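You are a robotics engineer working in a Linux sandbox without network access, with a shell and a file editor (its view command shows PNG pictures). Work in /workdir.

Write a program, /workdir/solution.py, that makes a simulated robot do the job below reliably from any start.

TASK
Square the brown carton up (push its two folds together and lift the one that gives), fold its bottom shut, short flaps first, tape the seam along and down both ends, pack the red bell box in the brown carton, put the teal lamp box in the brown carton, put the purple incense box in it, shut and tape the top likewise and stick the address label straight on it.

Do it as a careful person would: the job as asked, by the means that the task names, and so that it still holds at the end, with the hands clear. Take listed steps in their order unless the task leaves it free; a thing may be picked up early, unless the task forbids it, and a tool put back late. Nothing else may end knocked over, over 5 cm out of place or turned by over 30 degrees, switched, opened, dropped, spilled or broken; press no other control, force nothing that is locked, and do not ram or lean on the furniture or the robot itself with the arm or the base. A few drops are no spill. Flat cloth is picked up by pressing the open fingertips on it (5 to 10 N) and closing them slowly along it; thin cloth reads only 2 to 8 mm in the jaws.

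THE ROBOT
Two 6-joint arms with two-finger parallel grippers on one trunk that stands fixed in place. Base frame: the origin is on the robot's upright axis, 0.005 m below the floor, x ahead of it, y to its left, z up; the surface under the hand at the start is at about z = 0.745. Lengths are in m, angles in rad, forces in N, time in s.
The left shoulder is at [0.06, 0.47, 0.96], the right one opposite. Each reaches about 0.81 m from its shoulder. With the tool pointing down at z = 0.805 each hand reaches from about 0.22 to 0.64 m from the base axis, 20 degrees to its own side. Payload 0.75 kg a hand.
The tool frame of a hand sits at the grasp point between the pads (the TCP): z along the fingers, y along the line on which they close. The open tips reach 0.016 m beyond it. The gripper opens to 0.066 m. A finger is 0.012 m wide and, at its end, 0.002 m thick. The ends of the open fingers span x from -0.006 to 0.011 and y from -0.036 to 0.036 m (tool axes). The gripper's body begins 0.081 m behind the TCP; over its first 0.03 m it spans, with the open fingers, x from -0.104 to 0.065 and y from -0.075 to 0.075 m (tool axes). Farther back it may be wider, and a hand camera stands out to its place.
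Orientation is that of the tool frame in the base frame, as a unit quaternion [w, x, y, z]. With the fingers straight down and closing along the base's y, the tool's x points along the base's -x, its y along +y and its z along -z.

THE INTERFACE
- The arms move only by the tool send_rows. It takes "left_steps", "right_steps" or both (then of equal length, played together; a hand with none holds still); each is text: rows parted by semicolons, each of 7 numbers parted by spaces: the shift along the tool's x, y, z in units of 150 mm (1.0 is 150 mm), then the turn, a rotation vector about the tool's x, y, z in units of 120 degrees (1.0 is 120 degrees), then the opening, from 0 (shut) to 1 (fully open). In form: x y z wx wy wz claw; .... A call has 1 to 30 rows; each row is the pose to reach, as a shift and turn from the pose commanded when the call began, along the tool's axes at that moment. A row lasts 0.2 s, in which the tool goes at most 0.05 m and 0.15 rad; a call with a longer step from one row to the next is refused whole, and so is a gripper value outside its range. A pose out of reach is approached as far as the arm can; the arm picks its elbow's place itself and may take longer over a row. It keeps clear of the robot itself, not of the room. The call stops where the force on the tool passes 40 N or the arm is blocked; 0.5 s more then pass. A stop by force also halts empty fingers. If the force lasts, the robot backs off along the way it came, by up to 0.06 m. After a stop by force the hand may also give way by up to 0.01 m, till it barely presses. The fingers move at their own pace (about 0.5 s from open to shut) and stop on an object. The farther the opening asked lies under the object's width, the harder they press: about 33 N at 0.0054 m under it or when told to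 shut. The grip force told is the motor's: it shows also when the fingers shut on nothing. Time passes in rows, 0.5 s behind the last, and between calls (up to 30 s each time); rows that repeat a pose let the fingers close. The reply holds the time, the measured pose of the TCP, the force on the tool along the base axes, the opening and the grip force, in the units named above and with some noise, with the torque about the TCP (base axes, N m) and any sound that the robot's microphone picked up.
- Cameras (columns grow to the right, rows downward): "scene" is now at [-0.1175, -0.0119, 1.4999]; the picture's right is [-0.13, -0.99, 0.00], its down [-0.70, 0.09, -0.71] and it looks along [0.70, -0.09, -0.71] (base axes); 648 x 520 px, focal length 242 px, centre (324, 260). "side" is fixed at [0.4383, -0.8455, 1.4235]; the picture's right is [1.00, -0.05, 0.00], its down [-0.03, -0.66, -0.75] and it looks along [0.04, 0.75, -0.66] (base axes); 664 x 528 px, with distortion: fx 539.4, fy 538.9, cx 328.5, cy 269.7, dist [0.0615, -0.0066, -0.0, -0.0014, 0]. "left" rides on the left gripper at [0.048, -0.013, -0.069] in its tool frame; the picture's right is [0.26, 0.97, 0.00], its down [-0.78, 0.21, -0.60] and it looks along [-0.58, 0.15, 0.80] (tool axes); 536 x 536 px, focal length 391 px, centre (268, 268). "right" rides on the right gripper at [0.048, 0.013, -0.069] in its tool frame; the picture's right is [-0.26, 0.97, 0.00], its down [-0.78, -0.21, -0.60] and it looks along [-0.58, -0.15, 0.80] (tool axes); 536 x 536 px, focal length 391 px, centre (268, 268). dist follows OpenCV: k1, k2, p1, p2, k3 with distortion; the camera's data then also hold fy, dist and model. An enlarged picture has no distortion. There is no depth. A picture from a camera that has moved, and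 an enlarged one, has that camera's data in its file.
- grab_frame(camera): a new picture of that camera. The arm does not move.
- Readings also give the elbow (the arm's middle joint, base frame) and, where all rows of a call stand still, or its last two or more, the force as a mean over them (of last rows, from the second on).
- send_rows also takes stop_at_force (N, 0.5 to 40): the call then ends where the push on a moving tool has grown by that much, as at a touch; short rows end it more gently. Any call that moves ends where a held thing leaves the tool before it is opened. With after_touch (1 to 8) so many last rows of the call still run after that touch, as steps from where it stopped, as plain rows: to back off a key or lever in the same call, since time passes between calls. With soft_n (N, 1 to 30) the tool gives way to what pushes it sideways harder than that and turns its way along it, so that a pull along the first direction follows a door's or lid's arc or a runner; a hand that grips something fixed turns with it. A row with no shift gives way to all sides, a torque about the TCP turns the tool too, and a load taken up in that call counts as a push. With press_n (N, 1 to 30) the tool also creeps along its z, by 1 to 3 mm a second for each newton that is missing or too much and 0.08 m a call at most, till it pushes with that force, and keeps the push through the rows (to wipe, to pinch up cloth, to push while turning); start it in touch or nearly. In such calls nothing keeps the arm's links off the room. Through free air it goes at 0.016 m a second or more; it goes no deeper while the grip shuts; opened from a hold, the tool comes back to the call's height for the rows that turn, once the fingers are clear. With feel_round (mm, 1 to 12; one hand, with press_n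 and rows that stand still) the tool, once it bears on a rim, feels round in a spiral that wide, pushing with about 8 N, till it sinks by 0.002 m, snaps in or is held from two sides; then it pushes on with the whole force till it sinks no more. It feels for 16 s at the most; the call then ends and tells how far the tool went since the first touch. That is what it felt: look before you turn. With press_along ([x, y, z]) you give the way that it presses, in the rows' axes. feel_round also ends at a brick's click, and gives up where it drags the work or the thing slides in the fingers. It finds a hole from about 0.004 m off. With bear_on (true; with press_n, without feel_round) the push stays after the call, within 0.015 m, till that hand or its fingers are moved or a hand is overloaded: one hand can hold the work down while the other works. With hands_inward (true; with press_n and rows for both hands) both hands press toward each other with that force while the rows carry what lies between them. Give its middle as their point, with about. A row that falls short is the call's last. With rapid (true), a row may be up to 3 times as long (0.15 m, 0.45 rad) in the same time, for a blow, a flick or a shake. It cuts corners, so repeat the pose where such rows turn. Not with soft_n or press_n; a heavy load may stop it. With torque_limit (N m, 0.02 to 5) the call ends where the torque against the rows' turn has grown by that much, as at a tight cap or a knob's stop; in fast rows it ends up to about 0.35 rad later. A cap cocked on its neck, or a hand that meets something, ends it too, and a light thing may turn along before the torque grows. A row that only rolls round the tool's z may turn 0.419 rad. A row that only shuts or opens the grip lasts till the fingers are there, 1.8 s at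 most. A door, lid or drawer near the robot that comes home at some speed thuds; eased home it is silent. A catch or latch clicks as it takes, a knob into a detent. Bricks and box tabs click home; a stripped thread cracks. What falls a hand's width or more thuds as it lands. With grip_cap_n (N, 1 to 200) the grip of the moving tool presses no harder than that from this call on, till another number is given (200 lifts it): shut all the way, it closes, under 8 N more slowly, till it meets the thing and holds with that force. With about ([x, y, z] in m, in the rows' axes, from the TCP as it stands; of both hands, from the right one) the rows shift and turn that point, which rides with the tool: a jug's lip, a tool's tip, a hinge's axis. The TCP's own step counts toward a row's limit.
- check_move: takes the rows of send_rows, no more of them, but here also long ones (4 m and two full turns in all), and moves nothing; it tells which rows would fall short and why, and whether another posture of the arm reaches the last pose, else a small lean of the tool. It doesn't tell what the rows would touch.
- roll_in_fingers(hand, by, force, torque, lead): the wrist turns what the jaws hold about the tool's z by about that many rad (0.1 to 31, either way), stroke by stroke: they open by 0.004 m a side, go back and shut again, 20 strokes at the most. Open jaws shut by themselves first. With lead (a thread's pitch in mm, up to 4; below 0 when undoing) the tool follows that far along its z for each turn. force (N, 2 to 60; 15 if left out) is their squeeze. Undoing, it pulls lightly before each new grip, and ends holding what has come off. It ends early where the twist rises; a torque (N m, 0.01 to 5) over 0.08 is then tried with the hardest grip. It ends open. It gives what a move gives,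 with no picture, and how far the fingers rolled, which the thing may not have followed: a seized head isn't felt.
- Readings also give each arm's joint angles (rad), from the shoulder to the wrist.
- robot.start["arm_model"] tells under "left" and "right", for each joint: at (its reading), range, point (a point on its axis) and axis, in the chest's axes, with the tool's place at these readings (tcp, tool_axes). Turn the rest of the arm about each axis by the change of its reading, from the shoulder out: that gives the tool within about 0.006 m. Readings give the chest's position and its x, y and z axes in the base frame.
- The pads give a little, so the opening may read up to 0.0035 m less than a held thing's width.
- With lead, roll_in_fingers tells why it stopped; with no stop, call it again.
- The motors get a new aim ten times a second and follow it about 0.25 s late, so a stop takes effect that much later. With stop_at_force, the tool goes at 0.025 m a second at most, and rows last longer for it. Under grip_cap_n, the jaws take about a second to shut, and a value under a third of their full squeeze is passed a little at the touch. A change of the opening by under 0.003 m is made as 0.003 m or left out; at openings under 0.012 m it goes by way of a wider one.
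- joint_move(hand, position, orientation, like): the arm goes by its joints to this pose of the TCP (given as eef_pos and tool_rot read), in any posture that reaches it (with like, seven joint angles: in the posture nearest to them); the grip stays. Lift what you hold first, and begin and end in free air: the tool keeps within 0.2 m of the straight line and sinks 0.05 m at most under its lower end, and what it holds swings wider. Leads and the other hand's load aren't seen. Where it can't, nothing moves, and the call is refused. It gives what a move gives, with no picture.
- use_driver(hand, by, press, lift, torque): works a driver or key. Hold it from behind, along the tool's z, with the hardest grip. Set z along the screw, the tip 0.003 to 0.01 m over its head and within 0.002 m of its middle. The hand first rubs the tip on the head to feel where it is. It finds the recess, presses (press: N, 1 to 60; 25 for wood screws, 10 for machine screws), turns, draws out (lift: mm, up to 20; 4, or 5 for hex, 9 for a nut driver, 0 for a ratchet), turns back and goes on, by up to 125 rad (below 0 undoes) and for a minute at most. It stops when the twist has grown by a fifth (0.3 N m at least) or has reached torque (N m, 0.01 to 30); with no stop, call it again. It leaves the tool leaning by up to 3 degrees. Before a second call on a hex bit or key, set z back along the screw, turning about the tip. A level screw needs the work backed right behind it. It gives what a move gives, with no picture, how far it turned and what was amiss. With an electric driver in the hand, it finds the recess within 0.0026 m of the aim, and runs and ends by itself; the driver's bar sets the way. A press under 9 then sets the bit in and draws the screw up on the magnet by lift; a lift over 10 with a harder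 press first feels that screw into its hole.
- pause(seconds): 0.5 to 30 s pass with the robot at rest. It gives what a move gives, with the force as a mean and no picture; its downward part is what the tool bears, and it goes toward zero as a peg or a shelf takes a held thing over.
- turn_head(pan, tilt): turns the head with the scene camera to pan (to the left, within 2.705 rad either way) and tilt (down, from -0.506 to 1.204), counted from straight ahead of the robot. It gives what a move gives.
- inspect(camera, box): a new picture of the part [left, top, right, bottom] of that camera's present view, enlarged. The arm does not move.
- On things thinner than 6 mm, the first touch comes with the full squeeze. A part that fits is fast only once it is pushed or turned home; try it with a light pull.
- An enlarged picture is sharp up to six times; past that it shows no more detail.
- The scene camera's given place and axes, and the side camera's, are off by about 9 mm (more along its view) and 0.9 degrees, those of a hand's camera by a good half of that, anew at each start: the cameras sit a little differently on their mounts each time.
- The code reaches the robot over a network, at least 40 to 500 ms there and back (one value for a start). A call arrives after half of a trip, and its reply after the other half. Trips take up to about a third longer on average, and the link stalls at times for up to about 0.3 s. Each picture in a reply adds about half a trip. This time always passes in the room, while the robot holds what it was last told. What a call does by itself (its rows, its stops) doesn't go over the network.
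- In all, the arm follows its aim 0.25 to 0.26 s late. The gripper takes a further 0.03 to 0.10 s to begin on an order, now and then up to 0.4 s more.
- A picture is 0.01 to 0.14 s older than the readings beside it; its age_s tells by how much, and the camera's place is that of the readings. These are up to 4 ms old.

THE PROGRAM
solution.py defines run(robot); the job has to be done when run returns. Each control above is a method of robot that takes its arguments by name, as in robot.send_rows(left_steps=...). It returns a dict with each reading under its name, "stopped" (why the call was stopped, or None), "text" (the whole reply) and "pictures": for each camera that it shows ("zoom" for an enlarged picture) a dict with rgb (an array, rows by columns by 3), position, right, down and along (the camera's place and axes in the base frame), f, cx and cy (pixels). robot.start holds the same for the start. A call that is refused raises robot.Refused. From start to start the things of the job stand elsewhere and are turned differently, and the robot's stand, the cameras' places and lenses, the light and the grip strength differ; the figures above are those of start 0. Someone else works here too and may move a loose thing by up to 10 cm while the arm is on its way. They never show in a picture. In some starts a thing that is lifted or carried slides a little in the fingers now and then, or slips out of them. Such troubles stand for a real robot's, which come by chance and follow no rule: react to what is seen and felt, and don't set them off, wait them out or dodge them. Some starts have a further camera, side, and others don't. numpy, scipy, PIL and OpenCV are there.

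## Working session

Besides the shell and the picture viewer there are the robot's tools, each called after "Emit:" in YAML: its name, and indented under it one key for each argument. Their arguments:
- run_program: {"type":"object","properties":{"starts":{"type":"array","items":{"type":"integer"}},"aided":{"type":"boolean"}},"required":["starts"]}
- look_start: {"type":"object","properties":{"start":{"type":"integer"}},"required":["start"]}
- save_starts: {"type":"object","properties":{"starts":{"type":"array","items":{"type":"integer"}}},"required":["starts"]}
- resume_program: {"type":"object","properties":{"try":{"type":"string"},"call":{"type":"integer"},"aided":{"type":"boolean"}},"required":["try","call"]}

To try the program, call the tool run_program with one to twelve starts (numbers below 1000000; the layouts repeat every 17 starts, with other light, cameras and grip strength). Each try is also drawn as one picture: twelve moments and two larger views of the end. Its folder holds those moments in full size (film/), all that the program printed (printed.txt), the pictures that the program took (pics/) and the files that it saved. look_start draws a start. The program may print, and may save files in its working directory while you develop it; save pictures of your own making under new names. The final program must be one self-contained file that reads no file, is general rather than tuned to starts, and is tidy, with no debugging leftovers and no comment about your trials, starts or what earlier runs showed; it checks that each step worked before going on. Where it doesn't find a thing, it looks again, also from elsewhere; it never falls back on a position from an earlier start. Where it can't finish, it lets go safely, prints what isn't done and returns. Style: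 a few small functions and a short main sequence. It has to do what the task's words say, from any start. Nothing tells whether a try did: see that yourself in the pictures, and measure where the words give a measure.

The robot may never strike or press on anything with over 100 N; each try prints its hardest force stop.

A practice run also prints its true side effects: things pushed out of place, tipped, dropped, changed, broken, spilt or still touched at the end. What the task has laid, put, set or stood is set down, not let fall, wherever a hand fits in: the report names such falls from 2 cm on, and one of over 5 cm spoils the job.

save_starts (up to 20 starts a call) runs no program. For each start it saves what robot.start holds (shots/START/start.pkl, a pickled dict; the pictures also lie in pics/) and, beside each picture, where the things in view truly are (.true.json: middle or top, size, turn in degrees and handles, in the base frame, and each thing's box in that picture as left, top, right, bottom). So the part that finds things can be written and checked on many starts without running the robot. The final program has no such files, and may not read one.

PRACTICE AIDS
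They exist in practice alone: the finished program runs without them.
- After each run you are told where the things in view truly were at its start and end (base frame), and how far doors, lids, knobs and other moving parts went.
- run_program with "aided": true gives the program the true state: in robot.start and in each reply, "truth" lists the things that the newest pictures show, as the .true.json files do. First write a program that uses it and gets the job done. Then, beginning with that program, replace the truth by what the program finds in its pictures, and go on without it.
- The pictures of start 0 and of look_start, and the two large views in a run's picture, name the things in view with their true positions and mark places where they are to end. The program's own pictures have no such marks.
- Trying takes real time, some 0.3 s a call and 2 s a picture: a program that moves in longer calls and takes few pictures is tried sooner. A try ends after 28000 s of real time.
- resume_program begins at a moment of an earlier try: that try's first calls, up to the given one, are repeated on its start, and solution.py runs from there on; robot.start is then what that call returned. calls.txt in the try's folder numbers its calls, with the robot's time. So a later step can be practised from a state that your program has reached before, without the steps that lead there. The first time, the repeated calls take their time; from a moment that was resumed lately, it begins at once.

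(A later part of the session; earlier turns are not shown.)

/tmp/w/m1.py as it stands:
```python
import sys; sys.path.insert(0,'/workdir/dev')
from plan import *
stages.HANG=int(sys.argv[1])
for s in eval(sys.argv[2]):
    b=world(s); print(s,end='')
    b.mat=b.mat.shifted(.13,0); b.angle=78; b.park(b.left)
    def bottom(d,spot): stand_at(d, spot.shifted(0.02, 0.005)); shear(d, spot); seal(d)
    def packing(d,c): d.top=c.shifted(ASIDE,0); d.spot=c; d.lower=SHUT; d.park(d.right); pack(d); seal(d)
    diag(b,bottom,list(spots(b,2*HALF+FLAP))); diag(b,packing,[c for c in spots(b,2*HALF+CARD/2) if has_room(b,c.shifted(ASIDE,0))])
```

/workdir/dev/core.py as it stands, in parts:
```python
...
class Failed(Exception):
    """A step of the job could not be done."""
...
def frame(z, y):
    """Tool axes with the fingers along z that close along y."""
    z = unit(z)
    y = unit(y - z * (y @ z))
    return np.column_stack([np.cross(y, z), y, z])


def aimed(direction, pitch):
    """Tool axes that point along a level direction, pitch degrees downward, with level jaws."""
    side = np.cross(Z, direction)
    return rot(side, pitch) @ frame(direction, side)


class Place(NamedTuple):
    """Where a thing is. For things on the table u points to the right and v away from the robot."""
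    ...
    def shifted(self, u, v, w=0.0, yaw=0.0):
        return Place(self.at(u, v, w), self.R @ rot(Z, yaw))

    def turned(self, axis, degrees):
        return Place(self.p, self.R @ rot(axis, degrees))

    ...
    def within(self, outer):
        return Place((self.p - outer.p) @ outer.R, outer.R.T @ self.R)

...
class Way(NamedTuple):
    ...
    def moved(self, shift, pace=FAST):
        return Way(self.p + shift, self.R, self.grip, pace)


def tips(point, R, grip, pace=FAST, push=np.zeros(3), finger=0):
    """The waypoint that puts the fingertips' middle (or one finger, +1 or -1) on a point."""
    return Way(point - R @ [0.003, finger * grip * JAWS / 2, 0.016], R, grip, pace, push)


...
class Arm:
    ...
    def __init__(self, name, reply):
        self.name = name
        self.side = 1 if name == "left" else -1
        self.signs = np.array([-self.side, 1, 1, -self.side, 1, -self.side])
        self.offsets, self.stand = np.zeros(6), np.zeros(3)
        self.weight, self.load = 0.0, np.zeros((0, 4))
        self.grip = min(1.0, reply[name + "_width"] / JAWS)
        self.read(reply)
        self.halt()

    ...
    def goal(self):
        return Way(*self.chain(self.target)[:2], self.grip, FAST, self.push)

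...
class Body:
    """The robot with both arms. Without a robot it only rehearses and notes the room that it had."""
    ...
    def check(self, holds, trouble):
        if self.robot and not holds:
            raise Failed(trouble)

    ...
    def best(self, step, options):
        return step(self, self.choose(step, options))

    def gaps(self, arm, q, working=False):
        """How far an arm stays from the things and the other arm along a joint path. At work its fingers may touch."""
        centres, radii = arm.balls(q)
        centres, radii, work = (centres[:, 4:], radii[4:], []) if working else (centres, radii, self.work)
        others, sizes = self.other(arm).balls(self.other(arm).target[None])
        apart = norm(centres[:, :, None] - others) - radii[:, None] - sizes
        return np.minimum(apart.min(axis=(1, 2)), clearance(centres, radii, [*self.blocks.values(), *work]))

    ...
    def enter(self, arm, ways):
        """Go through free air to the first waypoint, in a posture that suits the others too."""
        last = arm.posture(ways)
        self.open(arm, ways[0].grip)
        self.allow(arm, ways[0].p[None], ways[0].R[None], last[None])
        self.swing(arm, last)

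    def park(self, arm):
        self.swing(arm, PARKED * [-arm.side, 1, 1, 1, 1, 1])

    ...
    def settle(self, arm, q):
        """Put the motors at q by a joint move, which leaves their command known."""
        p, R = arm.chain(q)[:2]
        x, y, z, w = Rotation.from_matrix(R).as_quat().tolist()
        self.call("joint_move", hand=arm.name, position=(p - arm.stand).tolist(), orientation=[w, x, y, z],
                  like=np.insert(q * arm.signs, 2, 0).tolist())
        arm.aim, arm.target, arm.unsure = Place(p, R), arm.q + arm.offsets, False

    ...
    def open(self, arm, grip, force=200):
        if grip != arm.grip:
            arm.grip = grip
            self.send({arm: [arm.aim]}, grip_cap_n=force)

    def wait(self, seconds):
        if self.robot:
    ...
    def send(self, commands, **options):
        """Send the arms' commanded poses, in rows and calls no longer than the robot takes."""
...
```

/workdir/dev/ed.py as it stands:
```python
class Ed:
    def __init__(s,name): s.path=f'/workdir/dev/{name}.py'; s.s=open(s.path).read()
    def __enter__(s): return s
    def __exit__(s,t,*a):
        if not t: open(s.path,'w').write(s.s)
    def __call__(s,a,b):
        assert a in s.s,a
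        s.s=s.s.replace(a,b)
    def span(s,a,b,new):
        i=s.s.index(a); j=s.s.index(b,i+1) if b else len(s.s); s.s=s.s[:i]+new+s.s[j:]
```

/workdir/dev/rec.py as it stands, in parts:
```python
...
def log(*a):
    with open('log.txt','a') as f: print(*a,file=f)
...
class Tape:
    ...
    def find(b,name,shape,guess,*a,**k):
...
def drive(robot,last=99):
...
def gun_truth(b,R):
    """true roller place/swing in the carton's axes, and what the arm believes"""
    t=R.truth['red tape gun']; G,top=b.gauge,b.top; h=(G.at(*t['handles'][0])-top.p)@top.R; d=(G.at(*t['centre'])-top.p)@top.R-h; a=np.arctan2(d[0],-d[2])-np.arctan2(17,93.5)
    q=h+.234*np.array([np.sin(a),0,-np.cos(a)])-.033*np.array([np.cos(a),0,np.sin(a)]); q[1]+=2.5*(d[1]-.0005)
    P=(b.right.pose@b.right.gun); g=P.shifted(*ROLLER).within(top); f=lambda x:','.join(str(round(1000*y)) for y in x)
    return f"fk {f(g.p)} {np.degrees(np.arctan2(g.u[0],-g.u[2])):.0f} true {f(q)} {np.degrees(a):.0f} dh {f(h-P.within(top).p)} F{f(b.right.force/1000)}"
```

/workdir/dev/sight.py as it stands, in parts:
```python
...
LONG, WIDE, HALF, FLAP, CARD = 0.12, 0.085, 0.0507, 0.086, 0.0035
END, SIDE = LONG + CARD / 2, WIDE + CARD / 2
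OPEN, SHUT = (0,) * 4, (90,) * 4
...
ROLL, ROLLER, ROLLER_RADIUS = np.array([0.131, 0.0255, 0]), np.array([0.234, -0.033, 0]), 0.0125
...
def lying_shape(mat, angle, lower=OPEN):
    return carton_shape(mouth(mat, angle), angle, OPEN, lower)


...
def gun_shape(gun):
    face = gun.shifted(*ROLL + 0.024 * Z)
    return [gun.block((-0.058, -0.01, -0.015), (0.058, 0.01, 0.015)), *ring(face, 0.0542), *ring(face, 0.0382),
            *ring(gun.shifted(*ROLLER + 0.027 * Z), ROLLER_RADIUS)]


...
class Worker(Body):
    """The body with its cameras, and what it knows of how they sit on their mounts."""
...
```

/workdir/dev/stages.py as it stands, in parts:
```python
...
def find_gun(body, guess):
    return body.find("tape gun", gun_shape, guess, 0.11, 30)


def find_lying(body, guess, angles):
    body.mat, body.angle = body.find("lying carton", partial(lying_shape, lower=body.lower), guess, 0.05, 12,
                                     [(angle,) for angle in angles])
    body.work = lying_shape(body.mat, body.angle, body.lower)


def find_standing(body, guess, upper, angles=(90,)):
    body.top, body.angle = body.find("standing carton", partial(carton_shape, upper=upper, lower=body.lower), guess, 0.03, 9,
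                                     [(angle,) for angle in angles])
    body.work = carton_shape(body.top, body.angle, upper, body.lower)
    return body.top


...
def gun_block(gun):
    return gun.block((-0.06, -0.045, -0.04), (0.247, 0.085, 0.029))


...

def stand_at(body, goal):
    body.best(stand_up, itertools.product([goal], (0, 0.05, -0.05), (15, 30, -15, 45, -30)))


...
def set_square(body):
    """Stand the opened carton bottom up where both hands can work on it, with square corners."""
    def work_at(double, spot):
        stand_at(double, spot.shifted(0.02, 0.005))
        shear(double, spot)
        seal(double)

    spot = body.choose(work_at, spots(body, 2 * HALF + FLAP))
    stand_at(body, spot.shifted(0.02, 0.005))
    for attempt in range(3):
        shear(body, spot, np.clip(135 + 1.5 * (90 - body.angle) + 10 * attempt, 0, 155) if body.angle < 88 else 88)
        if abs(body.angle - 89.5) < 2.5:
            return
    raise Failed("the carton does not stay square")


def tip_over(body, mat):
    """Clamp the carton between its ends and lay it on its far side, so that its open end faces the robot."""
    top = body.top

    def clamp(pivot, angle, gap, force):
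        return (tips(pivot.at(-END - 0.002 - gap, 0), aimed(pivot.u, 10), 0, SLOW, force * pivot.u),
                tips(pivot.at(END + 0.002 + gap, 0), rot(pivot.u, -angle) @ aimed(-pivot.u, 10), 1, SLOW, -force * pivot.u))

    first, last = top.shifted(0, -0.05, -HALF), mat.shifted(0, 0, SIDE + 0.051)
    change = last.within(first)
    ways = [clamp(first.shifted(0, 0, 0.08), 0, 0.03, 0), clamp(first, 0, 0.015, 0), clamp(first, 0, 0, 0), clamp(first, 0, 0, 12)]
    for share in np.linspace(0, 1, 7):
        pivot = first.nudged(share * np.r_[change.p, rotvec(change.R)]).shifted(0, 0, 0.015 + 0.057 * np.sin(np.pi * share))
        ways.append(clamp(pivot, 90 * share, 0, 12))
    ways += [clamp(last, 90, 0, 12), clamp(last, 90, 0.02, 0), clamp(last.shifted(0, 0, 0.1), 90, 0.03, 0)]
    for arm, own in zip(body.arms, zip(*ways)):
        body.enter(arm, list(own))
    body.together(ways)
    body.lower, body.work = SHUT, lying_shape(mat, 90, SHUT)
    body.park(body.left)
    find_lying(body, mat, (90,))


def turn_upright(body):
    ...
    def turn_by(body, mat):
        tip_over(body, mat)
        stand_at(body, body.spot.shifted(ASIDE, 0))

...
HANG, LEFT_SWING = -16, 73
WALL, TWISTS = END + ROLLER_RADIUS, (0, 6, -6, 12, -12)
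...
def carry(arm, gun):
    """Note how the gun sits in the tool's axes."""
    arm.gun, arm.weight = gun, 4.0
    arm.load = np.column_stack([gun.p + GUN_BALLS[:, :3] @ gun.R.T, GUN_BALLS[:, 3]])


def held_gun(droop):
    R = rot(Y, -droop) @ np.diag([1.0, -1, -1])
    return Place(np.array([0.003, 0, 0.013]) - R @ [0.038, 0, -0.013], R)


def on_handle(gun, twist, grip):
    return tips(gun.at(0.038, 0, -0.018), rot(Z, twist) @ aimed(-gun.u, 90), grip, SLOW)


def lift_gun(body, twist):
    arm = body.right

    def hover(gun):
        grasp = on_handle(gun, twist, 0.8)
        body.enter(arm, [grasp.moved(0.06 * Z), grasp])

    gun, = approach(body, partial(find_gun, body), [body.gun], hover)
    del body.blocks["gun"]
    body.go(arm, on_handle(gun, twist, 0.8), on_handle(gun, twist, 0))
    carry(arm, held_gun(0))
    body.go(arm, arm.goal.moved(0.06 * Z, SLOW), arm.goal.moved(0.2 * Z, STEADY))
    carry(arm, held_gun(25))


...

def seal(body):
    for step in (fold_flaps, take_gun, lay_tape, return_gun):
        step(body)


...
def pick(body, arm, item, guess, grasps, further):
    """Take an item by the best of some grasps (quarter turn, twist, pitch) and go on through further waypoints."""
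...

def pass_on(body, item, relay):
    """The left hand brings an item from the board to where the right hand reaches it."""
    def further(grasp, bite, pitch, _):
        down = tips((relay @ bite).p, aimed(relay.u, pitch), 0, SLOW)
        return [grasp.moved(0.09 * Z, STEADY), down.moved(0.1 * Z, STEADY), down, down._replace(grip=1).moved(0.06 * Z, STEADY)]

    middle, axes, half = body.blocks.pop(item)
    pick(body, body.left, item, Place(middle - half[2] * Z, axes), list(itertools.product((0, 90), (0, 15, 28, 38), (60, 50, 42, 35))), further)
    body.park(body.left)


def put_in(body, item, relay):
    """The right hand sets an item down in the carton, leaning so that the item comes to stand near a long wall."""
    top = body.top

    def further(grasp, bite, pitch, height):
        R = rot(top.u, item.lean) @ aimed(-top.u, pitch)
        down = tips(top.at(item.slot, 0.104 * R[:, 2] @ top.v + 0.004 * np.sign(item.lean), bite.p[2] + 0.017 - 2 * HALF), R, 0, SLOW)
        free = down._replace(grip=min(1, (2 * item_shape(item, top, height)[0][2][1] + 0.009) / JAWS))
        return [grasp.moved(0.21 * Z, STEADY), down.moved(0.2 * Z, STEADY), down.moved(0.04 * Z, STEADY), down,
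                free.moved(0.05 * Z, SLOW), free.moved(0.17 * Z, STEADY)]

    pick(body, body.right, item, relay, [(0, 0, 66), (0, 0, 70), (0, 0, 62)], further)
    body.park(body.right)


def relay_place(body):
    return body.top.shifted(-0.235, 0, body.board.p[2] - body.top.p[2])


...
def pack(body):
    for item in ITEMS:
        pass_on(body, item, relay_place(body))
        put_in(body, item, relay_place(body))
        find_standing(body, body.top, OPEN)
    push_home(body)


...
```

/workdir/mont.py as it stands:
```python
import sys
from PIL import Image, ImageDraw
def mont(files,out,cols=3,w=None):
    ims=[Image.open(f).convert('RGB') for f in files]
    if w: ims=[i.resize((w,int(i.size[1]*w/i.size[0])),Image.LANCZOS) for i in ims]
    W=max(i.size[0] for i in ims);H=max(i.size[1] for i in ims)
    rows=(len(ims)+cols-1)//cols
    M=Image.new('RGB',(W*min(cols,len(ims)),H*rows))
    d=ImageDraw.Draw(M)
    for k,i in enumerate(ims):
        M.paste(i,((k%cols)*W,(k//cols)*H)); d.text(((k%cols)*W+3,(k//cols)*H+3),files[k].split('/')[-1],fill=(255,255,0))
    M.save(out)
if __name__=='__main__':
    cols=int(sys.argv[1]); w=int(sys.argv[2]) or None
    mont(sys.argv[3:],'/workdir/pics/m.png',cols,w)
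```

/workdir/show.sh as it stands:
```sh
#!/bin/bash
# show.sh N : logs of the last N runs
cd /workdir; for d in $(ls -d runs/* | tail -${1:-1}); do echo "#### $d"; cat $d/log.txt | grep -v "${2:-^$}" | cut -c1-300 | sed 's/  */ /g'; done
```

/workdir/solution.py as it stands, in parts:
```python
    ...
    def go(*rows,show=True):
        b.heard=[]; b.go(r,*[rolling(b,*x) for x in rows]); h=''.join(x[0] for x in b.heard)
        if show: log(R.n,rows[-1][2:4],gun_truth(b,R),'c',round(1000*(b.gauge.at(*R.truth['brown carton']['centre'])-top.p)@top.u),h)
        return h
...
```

Emit:
resume_program:
  try: "079_start3"
  call: 207
  aided: true

```text
start 3: the program ran to its end; ended at 627 s after 26 calls; force stops 0; side effects: order gun is still touched; carton back bottom is still touched; picture: runs/080_start3/film.png
truly, at the start (base frame, m): brown carton middle [0.44, -0.084, 0.751], turned -83.0 degrees; red bell box middle [0.527, 0.228, 0.799], turned -94.0 degrees; brown carton inside top [0.395, -0.09, 0.838], turned -83.0 degrees; teal lamp box middle [0.521, 0.128, 0.791], turned -94.0 degrees; purple incense box middle [0.609, 0.172, 0.779], turned -94.0 degrees; address label middle [0.384, 0.188, 0.837], turned -94.0 degrees; brown carton left bottom flap middle [0.346, -0.061, 0.758], turned to 0.0 degrees (shut 90.0, open 0.0); brown carton front bottom flap middle [0.346, -0.096, 0.751], turned to 0.0 degrees (shut 90.0, open 0.0); brown carton left wall middle [0.435, -0.049, 0.758], turned to 2.0 degrees (shut 90.0, open 0.0); brown carton back bottom flap middle [0.368, -0.265, 0.761], turned to 0.0 degrees (shut 90.0, open 0.0); label feeder middle [0.41, 0.186, 0.799], turned -94.0 degrees; brown carton back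 wall middle [0.461, -0.253, 0.761], turned to 178.0 degrees (shut 90.0, open 0.0); brown carton right bottom flap middle [0.376, -0.299, 0.754], turned to -0.0 degrees (shut 90.0, open 0.0); brown carton left top flap middle [0.524, -0.038, 0.758], turned to 0.0 degrees (shut 90.0, open 0.0); brown carton front top flap middle [0.533, -0.073, 0.751], turned to 0.0 degrees (shut 90.0, open 0.0); brown carton right wall middle [0.465, -0.288, 0.754], turned to 2.0 degrees (shut 90.0, open 0.0)
truly, at the end (base frame, m): brown carton middle [0.278, -0.14, 0.886], turned -71.0 degrees; red bell box middle [0.527, 0.229, 0.799], turned -94.0 degrees; brown carton inside top [0.36, -0.112, 0.931], turned -71.0 degrees; teal lamp box middle [0.52, 0.129, 0.791], turned -94.0 degrees; purple incense box middle [0.609, 0.173, 0.779], turned -94.0 degrees; address label middle [0.384, 0.189, 0.837], turned -94.0 degrees; brown carton left bottom flap middle [0.334, -0.041, 0.933], turned to 90.0 degrees (shut 90.0, open 0.0); red tape gun middle [0.277, 0.117, 0.988], turned -69.0 degrees; brown carton back bottom flap middle [0.403, -0.103, 0.936], turned to 90.3 degrees (shut 90.0, open 0.0); brown carton left wall middle [0.321, 0.001, 0.886], turned to 88.0 degrees (shut 90.0, open 0.0); brown carton back wall middle [0.444, -0.088, 0.886], turned to 92.0 degrees (shut 90.0, open 0.0); brown carton front bottom flap middle [0.319, -0.126, 0.936], turned to 90.2 degrees (shut 90.0, open 0.0); brown carton right bottom flap middle [0.388, -0.188, 0.932], turned to 90.4 degrees (shut 90.0, open 0.0); brown carton left top flap middle [0.321, 0.001, 0.796], turned to 0.2 degrees (shut 90.0, open 0.0); brown carton right wall middle [0.401, -0.229, 0.886], turned to 88.0 degrees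 (shut 90.0, open 0.0); brown carton front top flap middle [0.279, -0.14, 0.792], turned to 0.6 degrees (shut 90.0, open 0.0)
truly, parts that move: brown carton left bottom flap turns from 90 (shut) to 0 (open) degrees: 0 at the start, 0 to 90 on the way, 90 at the end; brown carton front bottom flap turns from 90 (shut) to 0 (open) degrees: 0 at the start, 0 to 90.3 on the way, 90.2 at the end; brown carton left wall turns from 90 (shut) to 0 (open) degrees: 2 at the start, 2 to 88 on the way, 88 at the end; brown carton back bottom flap turns from 90 (shut) to 0 (open) degrees: 0 at the start, 0 to 90.3 on the way, 90.3 at the end; brown carton back wall turns from 90 (shut) to 0 (open) degrees: 178 at the start, 92 to 178 on the way, 92 at the end; brown carton right bottom flap turns from 90 (shut) to 0 (open) degrees: -0 at the start, -0 to 90.4 on the way, 90.4 at the end; brown carton left top flap turns from 90 (shut) to 0 (open) degrees: 0 at the start, 0 to 0.2 on the way, 0.2 at the end; brown carton front top flap turns from 90 (shut) to 0 (open) degrees: 0 at the start, 0 to 0.6 on the way, 0.6 at the end
```

```bash
cd /workdir; ./show.sh 1 heard; python3 mont.py 1 560 $(ls runs/080_start3/pics/*zoom.png | tail -1)
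```

```text
#### runs/080_start3
217 (56, (0, 0)) fk -144,0,10 55 true -149,-6,4 53 dh 1,-4,-1 F-3,-20,-4 c -1 rrrrr
222 (70,) fk -131,-1,-12 68 true -135,-8,-21 66 dh 1,-5,-1 F1,6,1 c -1 
223 (72,) fk -128,-2,-16 69 true -134,-10,-30 66 dh 1,-5,0 F0,6,1 c -1 r
224 (78,) fk -129,-3,-21 75 true -134,-9,-36 71 dh 2,-5,0 F-2,-14,0 c -1 
226 (80,) fk -126,-3,-25 77 true -135,-9,-48 71 dh 2,-4,1 F0,7,1 c -1 r
227 (86,) fk -125,-5,-29 83 true -135,-11,-59 74 dh 1,-5,2 F-4,-11,-1 c -1 
229 (0, (0, 0)) fk -176,0,93 -0 true -185,3,92 -2 dh 0,-6,-3 F5,18,-4 c -1 s
230 (60, (0, 0)) fk -150,-1,-2 58 true -154,3,-11 56 dh 2,-6,-2 F-1,-20,-2 c -1 
231 (68,) fk -133,0,-10 66 true -135,4,-18 64 dh 2,-6,-1 F-1,4,0 c -1 
232 (70,) fk -131,0,-15 68 true -135,0,-26 65 dh 2,-6,-1 F1,3,1 c -1 
233 (72,) fk -131,-1,-39 70 true -134,-1,-50 67 dh 2,-5,-1 F-2,-14,1 c -1 
```

View /workdir/pics/m.png

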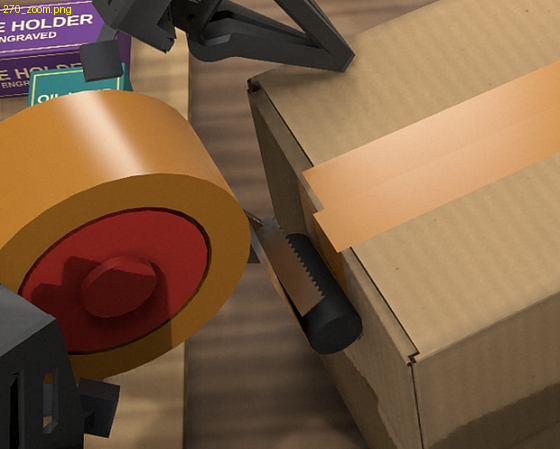

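```bash
cd /workdir
python3 - <<'E'
import sys; sys.path.insert(0,'dev')
from ed import Ed
with Ed('stages') as e:
    e("0.041 - 0.053 / np.tan(np.radians(angle))","0.041 - 0.066 * np.cos(np.radians(angle))")
    e("""    return (tips(low + (tilt / 10000 + height * (angle < 20)) * Z, rot(mat.v, -max(lean, least_lean)) @ rot(mat.u, tilt) @ down, 1, 0.004,
                 (0.5 * force * mat.u - 2 * Z) * (angle > 8), finger=1),""",
"""    height = tilt / 10000 + (height if angle < 20 else max(0, 0.07 * np.sin(np.radians(angle)) - 0.053))
    push = 0.5 * force * mat.u - 2 * Z if angle > 8 else 0.45 * max(0, force - 7) * mat.u
    return (tips(low + height * Z, rot(mat.v, -max(lean, least_lean)) @ rot(mat.u, tilt) @ down, 1, 0.004, push, finger=1),""")
    e("[(21, 0.003), (25, 0.0045), (28, 0.002)]","[(22, 0.004), (25, 0.0028), (25, 0.0052), (28, 0.004)]")
    e("HANG, LEFT_SWING = -16, 73\n","")
    e.span("def take_gun","def lower_gun",'''def show_gun(body):
    body.enter(body.right, [tips(np.r_[body.top.at(0.25, 0)[:2], 1.15], aimed(body.top.v, -22), 0)])


def take_gun(body):
    """Take the gun by its handle and let it swing in a light grip till it hangs nose down."""
    arm = body.right
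    body.best(lift_gun, TWISTS)
    show_gun(body)
    body.send({arm: [arm.aim] * 10}, grip_cap_n=8)
    body.send({arm: [arm.aim] * 5}, grip_cap_n=200)
    carry(arm, held_gun(-19))


def find_held_gun(body):
    arm = body.right
    show_gun(body)
    body.check(arm.width > 0.012, "the tape gun is not in the hand")
    side, = body.find("tape gun in the hand", lambda side: gun_shape(side.turned(X, -90)), (arm.pose @ arm.gun).turned(X, 90), 0.02, 20)
    carry(arm, side.turned(X, -90).within(arm.pose))


def rolling(body, u, height, swing, pace=0.0025, push=(0, 0), tilt=0):
    """The roller in the seam's plane, with the gun's nose swung toward the carton's right end."""
    top, gun = body.top, body.right.gun
    R = rot(top.u, -tilt) @ rot(top.v, -swing) @ frame(-top.v, top.u) @ gun.R.T
    return Way(top.at(u, 0, height + CARD / 2) - R @ gun.at(*ROLLER), R, 0, pace, push[0] * top.u + push[1] * Z)


def roll(body, *rows):
    """Lead the roller, and count how often tape is heard to come off the roll."""
    before = body.heard.count("rip")
    body.go(body.right, *[rolling(body, *row) for row in rows])
    return body.heard.count("rip") - before if body.robot else np.inf


def tape_right_half(body):
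    roll(body, (0.22, 0.04, -20, FAST), (WALL + 0.02, -0.04, -61, STEADY), (WALL, -0.041, -61, SLOW))
    begun = any(roll(body, (WALL, -0.041, -61, SLOW, (-force, 0))) for force in (7, 11, 15))
    roll(body, (WALL, 0.014, -70, 0.0025, (-9 * begun, 0)), (WALL + 0.005, 0.034, -60, SLOW), (0.12, 0.024, -8, STEADY))
    return begun and roll(body, *[(u, ROLLER_RADIUS, -8, 0.0025, (0, -9)) for u in (0.12, 0)]) >= 4


def tape_left_end(body, stance):
    """The left hand presses on the far flap while the roller swings into the left end, twisting the gun in the jaws, and goes down."""
    (tilt, u, yaw, pitch), top = stance, body.top
    press = tips(top.at(u, 0.066, 0.004), aimed(rot(Z, -yaw) @ top.u, pitch) @ rot(Z, -30), 0, SLOW, -17 * Z)
    above = press.moved(0.03 * Z + 0.01 * (top.v - top.u))
    body.enter(body.left, [above, press])
    body.go(body.left, press)
    rips = roll(body, *[(bite - WALL, height, swing, 0.002, (0, 0), tilt)
                        for bite, height, swing in [(0, 0, 64), (0.018, 0, 76), (0.019, -0.034, 77), (-0.008, -0.034, 66)]])
    body.go(body.left, above)
    body.park(body.left)
    return rips >= 2


def tape_left_half(body):
    body.go(body.left, body.left.goal.moved(0.04 * Z - 0.03 * body.top.u))
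    body.park(body.left)
    rips = roll(body, (-0.106, ROLLER_RADIUS, -8, 0.0025, (0, -9)), (-END, 0.024, 0, SLOW), (-WALL, 0.026, 35, STEADY),
                (-WALL - 0.008, 0.008, 56, STEADY))
    return body.best(tape_left_end, itertools.product((0, 6, 12), (-0.07, -0.085), (35, 43, 27), (38, 30))) and rips >= 4


def lay_tape(body):
    """Lay one unbroken strip up the right end, along the seam and down the left end, while the left hand holds the flaps."""
    for _ in range(4):
        find_held_gun(body)
        body.heard = []
        if not tape_right_half(body):
            roll(body, (0.1, 0.09, 0, STEADY))
            continue
        whole = tape_left_half(body) and "snap" not in body.heard
        roll(body, (-WALL - 0.04, 0.02, 30, STEADY), (-WALL - 0.04, 0.09, 0, STEADY))
        if whole:
            return
        show_gun(body)
        find_standing(body, body.top, FOLDED)
        body.enter(body.left, holding(body.top))
        body.go(body.left, *holding(body.top))
    raise Failed("the tape does not take")


''')
    e("""    ways = [tips(top.at(-0.065, v, height), aimed(top.u, 24), 1, SLOW, -force * Z)
            for v, height, force in [(-0.018, 0.09, 0), (-0.016, 0.045, 0), (0, 0.022, 0), (0, 0.006, 10)]]
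""","    ways = holding(top)\n")
    e("def fold_flaps(body):",'''def holding(top):
    """The open left hand comes down on the near long flap, and then with one finger on each."""
    return [tips(top.at(-0.065, v, height), aimed(top.u, 24), 1, SLOW, -force * Z)
            for v, height, force in [(-0.018, 0.09, 0), (-0.016, 0.045, 0), (0, 0.022, 0), (0, 0.006, 10)]]


def fold_flaps(body):''')
    e("find_standing(body, top, (90, None, 90, None))","find_standing(body, top, FOLDED)")
    e("find_standing(body, body.top, (90, None, 90, None))","find_standing(body, body.top, FOLDED)")
with Ed('sight') as e:
    e("OPEN, SHUT = (0,) * 4, (90,) * 4","OPEN, SHUT, FOLDED = (0,) * 4, (90,) * 4, (90, None, 90, None)")
with Ed('rec') as e:
    e("            if extra or r['stopped']: log(","            if extra and all('heard: rip' in x and 'snap' not in x for x in extra) and not r['stopped']: extra=[]\n            if extra or r['stopped']: log(")
    e("    sight.refine,Worker.find","""    rl=stages.roll
    def roll(b,*rows):
        n=rl(b,*rows)
        if b.robot and (n or len(rows[-1])>4): log(f'[{R.n}] rips',n,gun_truth(b,R))
        return n
    stages.roll=roll
    sight.refine,Worker.find""")
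E
cat > dev/stub.py <<'E'
import sys; sys.path.insert(0,'/workdir/dev')
from rec import *
def run(robot): drive(robot)
E
cp dev/stub.py solution.py; cd /tmp/w; sed -i '/stages.HANG/d; s/sys.argv\[2\]/sys.argv[1]/' m1.py; OMP_NUM_THREADS=1 python3 m1.py "[12]"
```

```text
12   bottom 14/48 6s [ 0.27  -0.065] az-72  stand_up:149r platform 5; stand_up:150r platform 5
   packing 5/48 27s [ 0.295 -0.01 ] az-68  pass_on:482l feeder 4
```

Emit:
resume_program:
  try: "079_start3"
  call: 207
  aided: true

```text
start 3: the program ran to its end; ended at 643 s after 41 calls; force stops 0; side effects: order gun is still touched; carton back bottom is still touched; carton front bottom is still touched; picture: runs/081_start3/film.png
truly, at the start (base frame, m): brown carton middle [0.44, -0.084, 0.751], turned -83.0 degrees; red bell box middle [0.527, 0.228, 0.799], turned -94.0 degrees; brown carton inside top [0.395, -0.09, 0.838], turned -83.0 degrees; teal lamp box middle [0.521, 0.128, 0.791], turned -94.0 degrees; purple incense box middle [0.609, 0.172, 0.779], turned -94.0 degrees; address label middle [0.384, 0.188, 0.837], turned -94.0 degrees; brown carton left bottom flap middle [0.346, -0.061, 0.758], turned to 0.0 degrees (shut 90.0, open 0.0); brown carton front bottom flap middle [0.346, -0.096, 0.751], turned to 0.0 degrees (shut 90.0, open 0.0); brown carton left wall middle [0.435, -0.049, 0.758], turned to 2.0 degrees (shut 90.0, open 0.0); brown carton back bottom flap middle [0.368, -0.265, 0.761], turned to 0.0 degrees (shut 90.0, open 0.0); label feeder middle [0.41, 0.186, 0.799], turned -94.0 degrees; brown carton back wall middle [0.461, -0.253, 0.761], turned to 178.0 degrees (shut 90.0, open 0.0); brown carton right bottom flap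 middle [0.376, -0.299, 0.754], turned to -0.0 degrees (shut 90.0, open 0.0); brown carton left top flap middle [0.524, -0.038, 0.758], turned to 0.0 degrees (shut 90.0, open 0.0); brown carton front top flap middle [0.533, -0.073, 0.751], turned to 0.0 degrees (shut 90.0, open 0.0); brown carton right wall middle [0.465, -0.288, 0.754], turned to 2.0 degrees (shut 90.0, open 0.0)
truly, at the end (base frame, m): brown carton middle [0.279, -0.132, 0.886], turned -69.0 degrees; red bell box middle [0.527, 0.229, 0.799], turned -94.0 degrees; brown carton inside top [0.36, -0.1, 0.931], turned -69.0 degrees; teal lamp box middle [0.52, 0.129, 0.791], turned -94.0 degrees; purple incense box middle [0.609, 0.173, 0.779], turned -94.0 degrees; address label middle [0.384, 0.189, 0.837], turned -94.0 degrees; brown carton left bottom flap middle [0.331, -0.03, 0.933], turned to 90.0 degrees (shut 90.0, open 0.0); brown carton front bottom flap middle [0.319, -0.116, 0.936], turned to 90.3 degrees (shut 90.0, open 0.0); brown carton left wall middle [0.317, 0.01, 0.886], turned to 88.0 degrees (shut 90.0, open 0.0); brown carton back bottom flap middle [0.403, -0.09, 0.936], turned to 90.3 degrees (shut 90.0, open 0.0); red tape gun middle [0.409, -0.251, 1.167], turned 29.0 degrees; brown carton back wall middle [0.443, -0.074, 0.886], turned to 92.0 degrees (shut 90.0, open 0.0); brown carton right bottom flap middle [0.391, -0.176, 0.933], turned to 90.2 degrees (shut 90.0, open 0.0); brown carton left top flap middle [0.317, 0.01, 0.796], turned to 0.2 degrees (shut 90.0, open 0.0); brown carton front top flap middle [0.279, -0.132, 0.792], turned to 0.2 degrees (shut 90.0, open 0.0); brown carton right wall middle [0.406, -0.217, 0.886], turned to 88.0 degrees (shut 90.0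, open 0.0)
truly, parts that move: brown carton left bottom flap turns from 90 (shut) to 0 (open) degrees: 0 at the start, 0 to 90 on the way, 90 at the end; brown carton front bottom flap turns from 90 (shut) to 0 (open) degrees: 0 at the start, 0 to 90.3 on the way, 90.3 at the end; brown carton left wall turns from 90 (shut) to 0 (open) degrees: 2 at the start, 2 to 88 on the way, 88 at the end; brown carton back bottom flap turns from 90 (shut) to 0 (open) degrees: 0 at the start, 0 to 90.3 on the way, 90.3 at the end; brown carton back wall turns from 90 (shut) to 0 (open) degrees: 178 at the start, 92 to 178 on the way, 92 at the end; brown carton right bottom flap turns from 90 (shut) to 0 (open) degrees: -0 at the start, -0 to 90.4 on the way, 90.2 at the end; brown carton left top flap turns from 90 (shut) to 0 (open) degrees: 0 at the start, 0 to 0.2 on the way, 0.2 at the end; brown carton front top flap turns from 90 (shut) to 0 (open) degrees: 0 at the start, 0 to 0.5 on the way, 0.2 at the end
```

```bash
cd /workdir; ./show.sh 1
```

```text
#### runs/081_start3
resume 079_start3/state_5_207_t540.9.pkl 540.9
== 5 lay_tape call 207 t=541
[210] tape gun in the hand [0.7] moved[0 0] -0 err[-1 0 1] 18 
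[211] rips 1 fk 144,4,-42 -59 true 136,8,-55 -58 dh -10,1,-6 F6,-6,1
[212] rips 0 fk 136,0,-46 -59 true 133,4,-70 -54 dh -12,0,-5 F5,-4,-3
[213] rips 0 fk 130,-3,-46 -58 true 131,6,-77 -51 dh -13,-1,-4 F6,-5,1
[214] rips 0 fk 126,-5,-48 -58 true 130,5,-84 -49 dh -13,-1,-5 F6,-5,-2
[217] roll:370: heard: snap
[220] tape gun in the hand [0.65] moved[16 2] -5 err[ 0 0 -1] -0 
[222] rips 0 fk 130,-3,-41 -59 true 131,-3,-41 -59 dh 0,1,1 F6,-2,-3
[223] rips 1 fk 128,-3,-41 -59 true 130,-4,-44 -58 dh 0,2,0 F5,-6,0
[225] rips 1 fk 120,0,27 -8 true 121,3,27 -8 dh -1,0,0 F2,1,-14
[227] rips 2 fk 31,0,-4 -3 true 119,5,-10 21 dh -7,-2,-7 F-2,-18,-4
[228] rips 1 fk 99,-1,93 -0 true 95,26,81 -1 dh -1,-1,-12 F0,2,-12
[229] show_gun:339: heard: snap
[231] tape gun in the hand [0.71] moved[16 0] -5 err[0 0 0] -6 
[233] rips 0 fk 129,-5,-42 -59 true 129,-4,-42 -59 dh 0,1,0 F9,-1,-10
[234] rips 0 fk 127,-6,-45 -58 true 129,-3,-50 -57 dh -1,1,1 F8,-4,-13
[235] rips 0 fk 123,-9,-45 -58 true 129,-5,-59 -55 dh 0,1,0 F11,-6,-10
[241] tape gun in the hand [0.68] moved[0 0] -0 err[-1 0 2] -0 
[243] rips 0 fk 130,-4,-44 -59 true 128,-3,-45 -59 dh -1,2,0 F10,-2,-14
[244] rips 0 fk 127,-6,-47 -58 true 128,-5,-54 -56 dh -2,1,0 F7,-5,-13
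[245] rips 0 fk 122,-9,-48 -58 true 129,-3,-67 -53 dh -2,1,-1 F8,-5,-15
FAILED Failed('the tape does not take') lay_tape:419 [0.279, -0.132, 0.886] y-69.0 t90 bbf=90 fbf=90 lbf=90 lw=88 rbf=90
```

```bash
cd /workdir
python3 - <<'E'
import sys; sys.path.insert(0,'dev')
from ed import Ed
with Ed('stages') as e:
    e.span("def tape_right_half","def tape_left_end",'''def tape_right_half(body):
    swing = -66 if body.lower == SHUT else -72
    roll(body, (0.22, 0.04, -20, FAST), (WALL + 0.02, -0.04, swing, STEADY), (WALL + 0.002, -0.04, swing, SLOW))
    begun = any(roll(body, (WALL, -0.04, swing, SLOW, (-force, 0))) for force in (7, 11, 15))
    roll(body, (WALL, 0.012, -73, 0.0025, (-10 * begun, 0)), (WALL + 0.005, 0.034, -60, SLOW), (0.11, 0.024, -8, STEADY))
    return begun and roll(body, *[(u, ROLLER_RADIUS, -8, 0.0025, (0, -9)) for u in (0.11, 0)]) >= 4


''')
    e.span("    for _ in range(4):\n        find_held_gun","def seal",'''    for _ in range(5):
        find_held_gun(body)
        if abs(slid(body.right)) > 0.012:
            for step in (return_gun, take_gun, find_held_gun):
                step(body)
        ways = holding(find_standing(body, body.top, FOLDED))
        if not body.left.push.any():
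            body.enter(body.left, ways)
        body.go(body.left, ways[-1])
        body.heard = []
        if tape_right_half(body) and tape_left_half(body):
            return
        body.go(body.right, body.right.goal.moved(0.06 * Z, STEADY))
    raise Failed("the tape does not take")


def lower_gun(body, twist):
    arm, grasp = body.right, on_handle(body.gun.shifted(-slid(body.right) - 0.005, 0), twist, 0)
    carry(arm, held_gun(25))
    body.enter(arm, [grasp.moved(0.2 * Z), grasp])
    arm.load = np.zeros((0, 4))
    body.go(arm, grasp.moved(0.08 * Z, STEADY), grasp.moved(0.003 * Z, SLOW))
    arm.weight = 0.0
    body.go(arm, grasp._replace(grip=0.8).moved(0.1 * Z, STEADY))


def return_gun(body):
    body.best(lower_gun, TWISTS)
    gun, = find_gun(body, body.gun)
    body.blocks["gun"] = gun_block(gun)
    find_standing(body, body.top, FOLDED)


''')
    e("""    return body.best(tape_left_end, itertools.product((0, 6, 12), (-0.07, -0.085), (35, 43, 27), (38, 30))) and rips >= 4
""","""    ended = body.best(tape_left_end, itertools.product((0, 6, 12), (-0.07, -0.085), (35, 43, 27), (38, 30)))
    whole = rips >= 4 and ended and "snap" not in body.heard
    roll(body, (-WALL - 0.04, 0.02, 30, STEADY), (-WALL - 0.04, 0.09, 0, STEADY))
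    return whole
""")
    e("def on_handle(",'''def slid(arm):
    """How far the gun has slid forward in the jaws."""
    return 0.038 - (np.array([0.003, 0, 0.013]) - arm.gun.p) @ arm.gun.u


def on_handle(''')
E
```

```text
(no output)
```

Emit:
resume_program:
  try: "079_start3"
  call: 207
  aided: true

```text
start 3: the program ran to its end; ended at 856 s after 100 calls; force stops 0; side effects: none; picture: runs/082_start3/film.png
truly, at the start (base frame, m): brown carton middle [0.44, -0.084, 0.751], turned -83.0 degrees; red bell box middle [0.527, 0.228, 0.799], turned -94.0 degrees; brown carton inside top [0.395, -0.09, 0.838], turned -83.0 degrees; teal lamp box middle [0.521, 0.128, 0.791], turned -94.0 degrees; purple incense box middle [0.609, 0.172, 0.779], turned -94.0 degrees; address label middle [0.384, 0.188, 0.837], turned -94.0 degrees; brown carton left bottom flap middle [0.346, -0.061, 0.758], turned to 0.0 degrees (shut 90.0, open 0.0); brown carton front bottom flap middle [0.346, -0.096, 0.751], turned to 0.0 degrees (shut 90.0, open 0.0); brown carton left wall middle [0.435, -0.049, 0.758], turned to 2.0 degrees (shut 90.0, open 0.0); brown carton back bottom flap middle [0.368, -0.265, 0.761], turned to 0.0 degrees (shut 90.0, open 0.0); label feeder middle [0.41, 0.186, 0.799], turned -94.0 degrees; brown carton back wall middle [0.461, -0.253, 0.761], turned to 178.0 degrees (shut 90.0, open 0.0); brown carton right bottom flap middle [0.376, -0.299, 0.754], turned to -0.0 degrees (shut 90.0, open 0.0); brown carton left top flap middle [0.524, -0.038, 0.758], turned to 0.0 degrees (shut 90.0, open 0.0); brown carton front top flap middle [0.533, -0.073, 0.751], turned to 0.0 degrees (shut 90.0, open 0.0); brown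 carton right wall middle [0.465, -0.288, 0.754], turned to 2.0 degrees (shut 90.0, open 0.0)
truly, at the end (base frame, m): brown carton middle [0.524, -0.197, 0.802], turned -68.0 degrees; red bell box middle [0.48, -0.157, 0.794], turned -68.0 degrees; teal lamp box middle [0.519, 0.128, 0.791], turned -93.0 degrees; purple incense box middle [0.609, 0.173, 0.779], turned -94.0 degrees; address label middle [0.384, 0.189, 0.837], turned -94.0 degrees; order board middle [0.479, 0.182, 0.755], turned -94.0 degrees; label feeder middle [0.41, 0.187, 0.799], turned -94.0 degrees; brown carton left top flap middle [0.4, -0.118, 0.892], turned to 0.2 degrees (shut 90.0, open 0.0); brown carton right top flap middle [0.489, -0.344, 0.892], turned to -0.0 degrees (shut 90.0, open 0.0); brown carton left wall middle [0.399, -0.117, 0.802], turned to 88.5 degrees (shut 90.0, open 0.0); brown carton back top flap middle [0.365, -0.265, 0.896], turned to 0.3 degrees (shut 90.0, open 0.0); brown carton front top flap middle [0.524, -0.197, 0.896], turned to 0.7 degrees (shut 90.0, open 0.0); brown carton left bottom flap middle [0.416, -0.157, 0.755], turned to 89.9 degrees (shut 90.0, open 0.0); brown carton right wall middle [0.489, -0.344, 0.802], turned to 88.5 degrees (shut 90.0, open 0.0); brown carton front bottom flap middle [0.484, -0.213, 0.751], turned to 90.1 degrees (shut 90.0, open 0.0); red tape gun middle [0.433, -0.506, 0.79], turned 3.0 degrees
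truly, parts that move: brown carton left bottom flap turns from 90 (shut) to 0 (open) degrees: 0 at the start, 0 to 90 on the way, 89.9 at the end; brown carton front bottom flap turns from 90 (shut) to 0 (open) degrees: 0 at the start, 0 to 90.3 on the way, 90.1 at the end; brown carton left wall turns from 90 (shut) to 0 (open) degrees: 2 at the start, 2 to 88.5 on the way, 88.5 at the end; brown carton back bottom flap turns from 90 (shut) to 0 (open) degrees: 0 at the start, 0 to 90.3 on the way, 90.1 at the end; brown carton back wall turns from 90 (shut) to 0 (open) degrees: 178 at the start, 91.5 to 178 on the way, 91.5 at the end; brown carton right bottom flap turns from 90 (shut) to 0 (open) degrees: -0 at the start, -0 to 90.4 on the way, 89.9 at the end; brown carton left top flap turns from 90 (shut) to 0 (open) degrees: 0 at the start, 0 to 0.2 on the way, 0.2 at the end; brown carton front top flap turns from 90 (shut) to 0 (open) degrees: 0 at the start, -0.9 to 1.2 on the way, 0.7 at the end
```

```bash
cd /workdir; ./show.sh 1
```

```text
#### runs/082_start3
resume 081_start3/state_5_207_t540.9.pkl 540.9
== 5 lay_tape call 207 t=541
[210] tape gun in the hand [0.69] moved[0 0] -0 err[-1 0 1] 18 
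[211] standing carton [0.81] moved[0 0] -0 88.3 err[0 1 0] -0 90 bbf=90 fbf=90 lbf=90 lw=88 rbf=90
[214] rips 1 fk 134,0,-40 -71 true 134,-3,-39 -71 dh 0,2,0 F6,-7,-8
[216] rips 2 fk 110,1,27 -8 true 111,-2,27 -8 dh -1,0,0 F2,0,-14
[218] rips 6 fk -2,1,13 -10 true -7,-5,14 -11 dh 0,-1,0 F-3,-9,5
[224] rips 5 fk -146,-1,10 54 true -150,-9,5 53 dh 0,-4,-1 F-3,-19,-4
 chose tape_left_end [0, -0.07, 35, 38] room 14 cpu 0
[231] rips 2 fk -143,-1,-34 65 true -159,-10,-57 57 dh 2,-4,1 F-2,-17,-1
[235] roll:375: heard: snap
== 6 return_gun call 236 t=634
 chose lower_gun 0 room 15 cpu 0
[243] tape gun [0.91] moved[ 1 -2] -1 err[-1 1] 0 
[244] standing carton [0.71] moved[1 0] 0 88.4 err[1 1 0] 0 90 bbf=90 fbf=90 rbf=90
== 7 turn_upright call 245 t=658
[246] order board [0.81] moved[-1 0] -0 
[247] red bell box [0.73] moved[-49 -37] 0 0.075 err[ 1 -1] -0 
[248] teal lamp box [0.94] moved[ 50 -36] 0 0.06 err[1 0] 0 
[249] purple incense box [0.83] moved[ 0 48] -0 0.036 err[ 0 -1] -0 
 chose work_at (array([ 0.3 , -0.07]), 26, 'az', -68) room 4 cpu 33
 chose turn_by (array([ 0.32, -0. ]), 20, 'az', -74) room 15 cpu 0
[261] lying carton [0.92] moved[ 1 -6] 2 91.6 err[ 1 -4] -0 180 bbf=90 fbf=90 lbf=90 rbf=90
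 chose stand_up [0, 15] room 29 cpu 0
[273] standing carton [0.87] moved[3 0] -0 91.3 err[-1 0 0] -0 90 bbf=90 rbf=90
== 8 pack call 274 t=774
[275] red bell box [0.8] moved[0 0] -1 0.075 err[ 0 -1] -1 
 chose <lambda> [0, 0, 60] room 25 cpu 0
[279] red bell box [0.82] moved[0 0] 0 0.075 err[ 0 -1] -1 
[288] red bell box [0.62] moved[-2 -2] 1 0.075 err[0 0] 1 
 chose <lambda> [0, 0, 66] room 40 cpu 0
[291] red bell box [0.63] moved[ 0 -1] -0 0.075 err[0 0] 1 
[300] standing carton [0.87] moved[0 1] -0 91.4 err[1 0 0] -1 90 bbf=90 rbf=90
[301] teal lamp box [0.93] moved[0 0] -0 0.06 err[1 0] 0 
 chose <lambda> [90, 0, 60] room 4 cpu 0
[304] teal lamp box [0.84] moved[0 0] 0 0.06 err[1 0] 0 
[307] pick:480: stopped in row 6 (left hand): the held thing left the tool; the commanded pose is now the measured one
FAILED Failed('a hand was stopped on its way') send:439 < follow:408 < move:386 < go:395 < pick:480 < pass_on:490 < pack:524 [0.524, -0.197, 0.802] y-68.0 t90 fbf=90 lbf=90 lw=88
```

```bash
cd /workdir
python3 - <<'E'
import sys; sys.path.insert(0,'dev')
from ed import Ed
with Ed('core') as e:
    e('''    def gaps(self, arm, q, working=False):''','''    def insist(self, arm, step, *arguments):
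        """Do a step. Where a thing slips or the hand is stopped, let go, draw back and begin it again."""
        for _ in range(3 if self.robot else 0):
            with suppress(Failed):
                return step(self, *arguments)
            self.withdraw(arm)
        return step(self, *arguments)

    def withdraw(self, arm):
        if arm.unsure:
            self.settle(arm, arm.q - [0, 0.04, 0, 0, 0, 0])
        arm.weight, arm.load = 0.0, np.zeros((0, 4))
        self.open(arm, min(1, max(arm.grip, arm.held) + 0.2))
        with suppress(Failed):
            self.go(arm, arm.goal.moved(0.04 * (Z - arm.goal.R[:, 2]), STEADY))
        self.park(arm)

    def gaps(self, arm, q, working=False):''')
    e("""        self.grip = min(1.0, reply""","""        self.grip = self.held = min(1.0, reply""")
    e("""            self.send({arm: [arm.aim]}, grip_cap_n=force)
""","""            self.send({arm: [arm.aim]}, grip_cap_n=force)
            arm.held = arm.width / JAWS
""")
with Ed('stages') as e:
    e("""        pass_on(body, item, relay_place(body))
        put_in(body, item, relay_place(body))
""","""        middle, axes, half = body.blocks.pop(item)
        body.insist(body.left, pass_on, item, Place(middle - half[2] * Z, axes))
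        body.insist(body.right, put_in, item)
""")
    e("def pass_on(body, item, relay):","def pass_on(body, item, guess):")
    e("""    middle, axes, half = body.blocks.pop(item)
    pick(body, body.left, item, Place(middle - half[2] * Z, axes), list""","""    relay = relay_place(body)
    pick(body, body.left, item, guess, list""")
    e("def put_in(body, item, relay):","def put_in(body, item):")
    e("pick(body, body.right, item, relay,","pick(body, body.right, item, relay_place(body),")
    e("""    body.best(lift_gun, TWISTS)
""","""    body.insist(arm, Body.best, lift_gun, TWISTS)
""")
    e("""    del body.blocks["gun"]""","""    body.blocks.pop("gun", None)""")
    e("""def stand_at(body, goal):
""","""def stand_at(body, goal):
    find_lying(body, body.mat, body.angle + np.array([0, -6, 6]))
""")
    e("    stand_at(body, spot.shifted(0.02, 0.005))\n    for","    body.insist(body.right, stand_at, spot.shifted(0.02, 0.005))\n    for")
    e("        stand_at(body, body.spot.shifted(ASIDE, 0))","        body.insist(body.right, stand_at, body.spot.shifted(ASIDE, 0))")
    e("""    body.lower, body.work = SHUT, lying_shape(mat, 90, SHUT)
    body.park(body.left)
    find_lying(body, mat, (90,))
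""","""    body.mat, body.angle, body.lower, body.work = mat, 90, SHUT, lying_shape(mat, 90, SHUT)
    body.park(body.left)
""")
E
```

```text
(no output)
```

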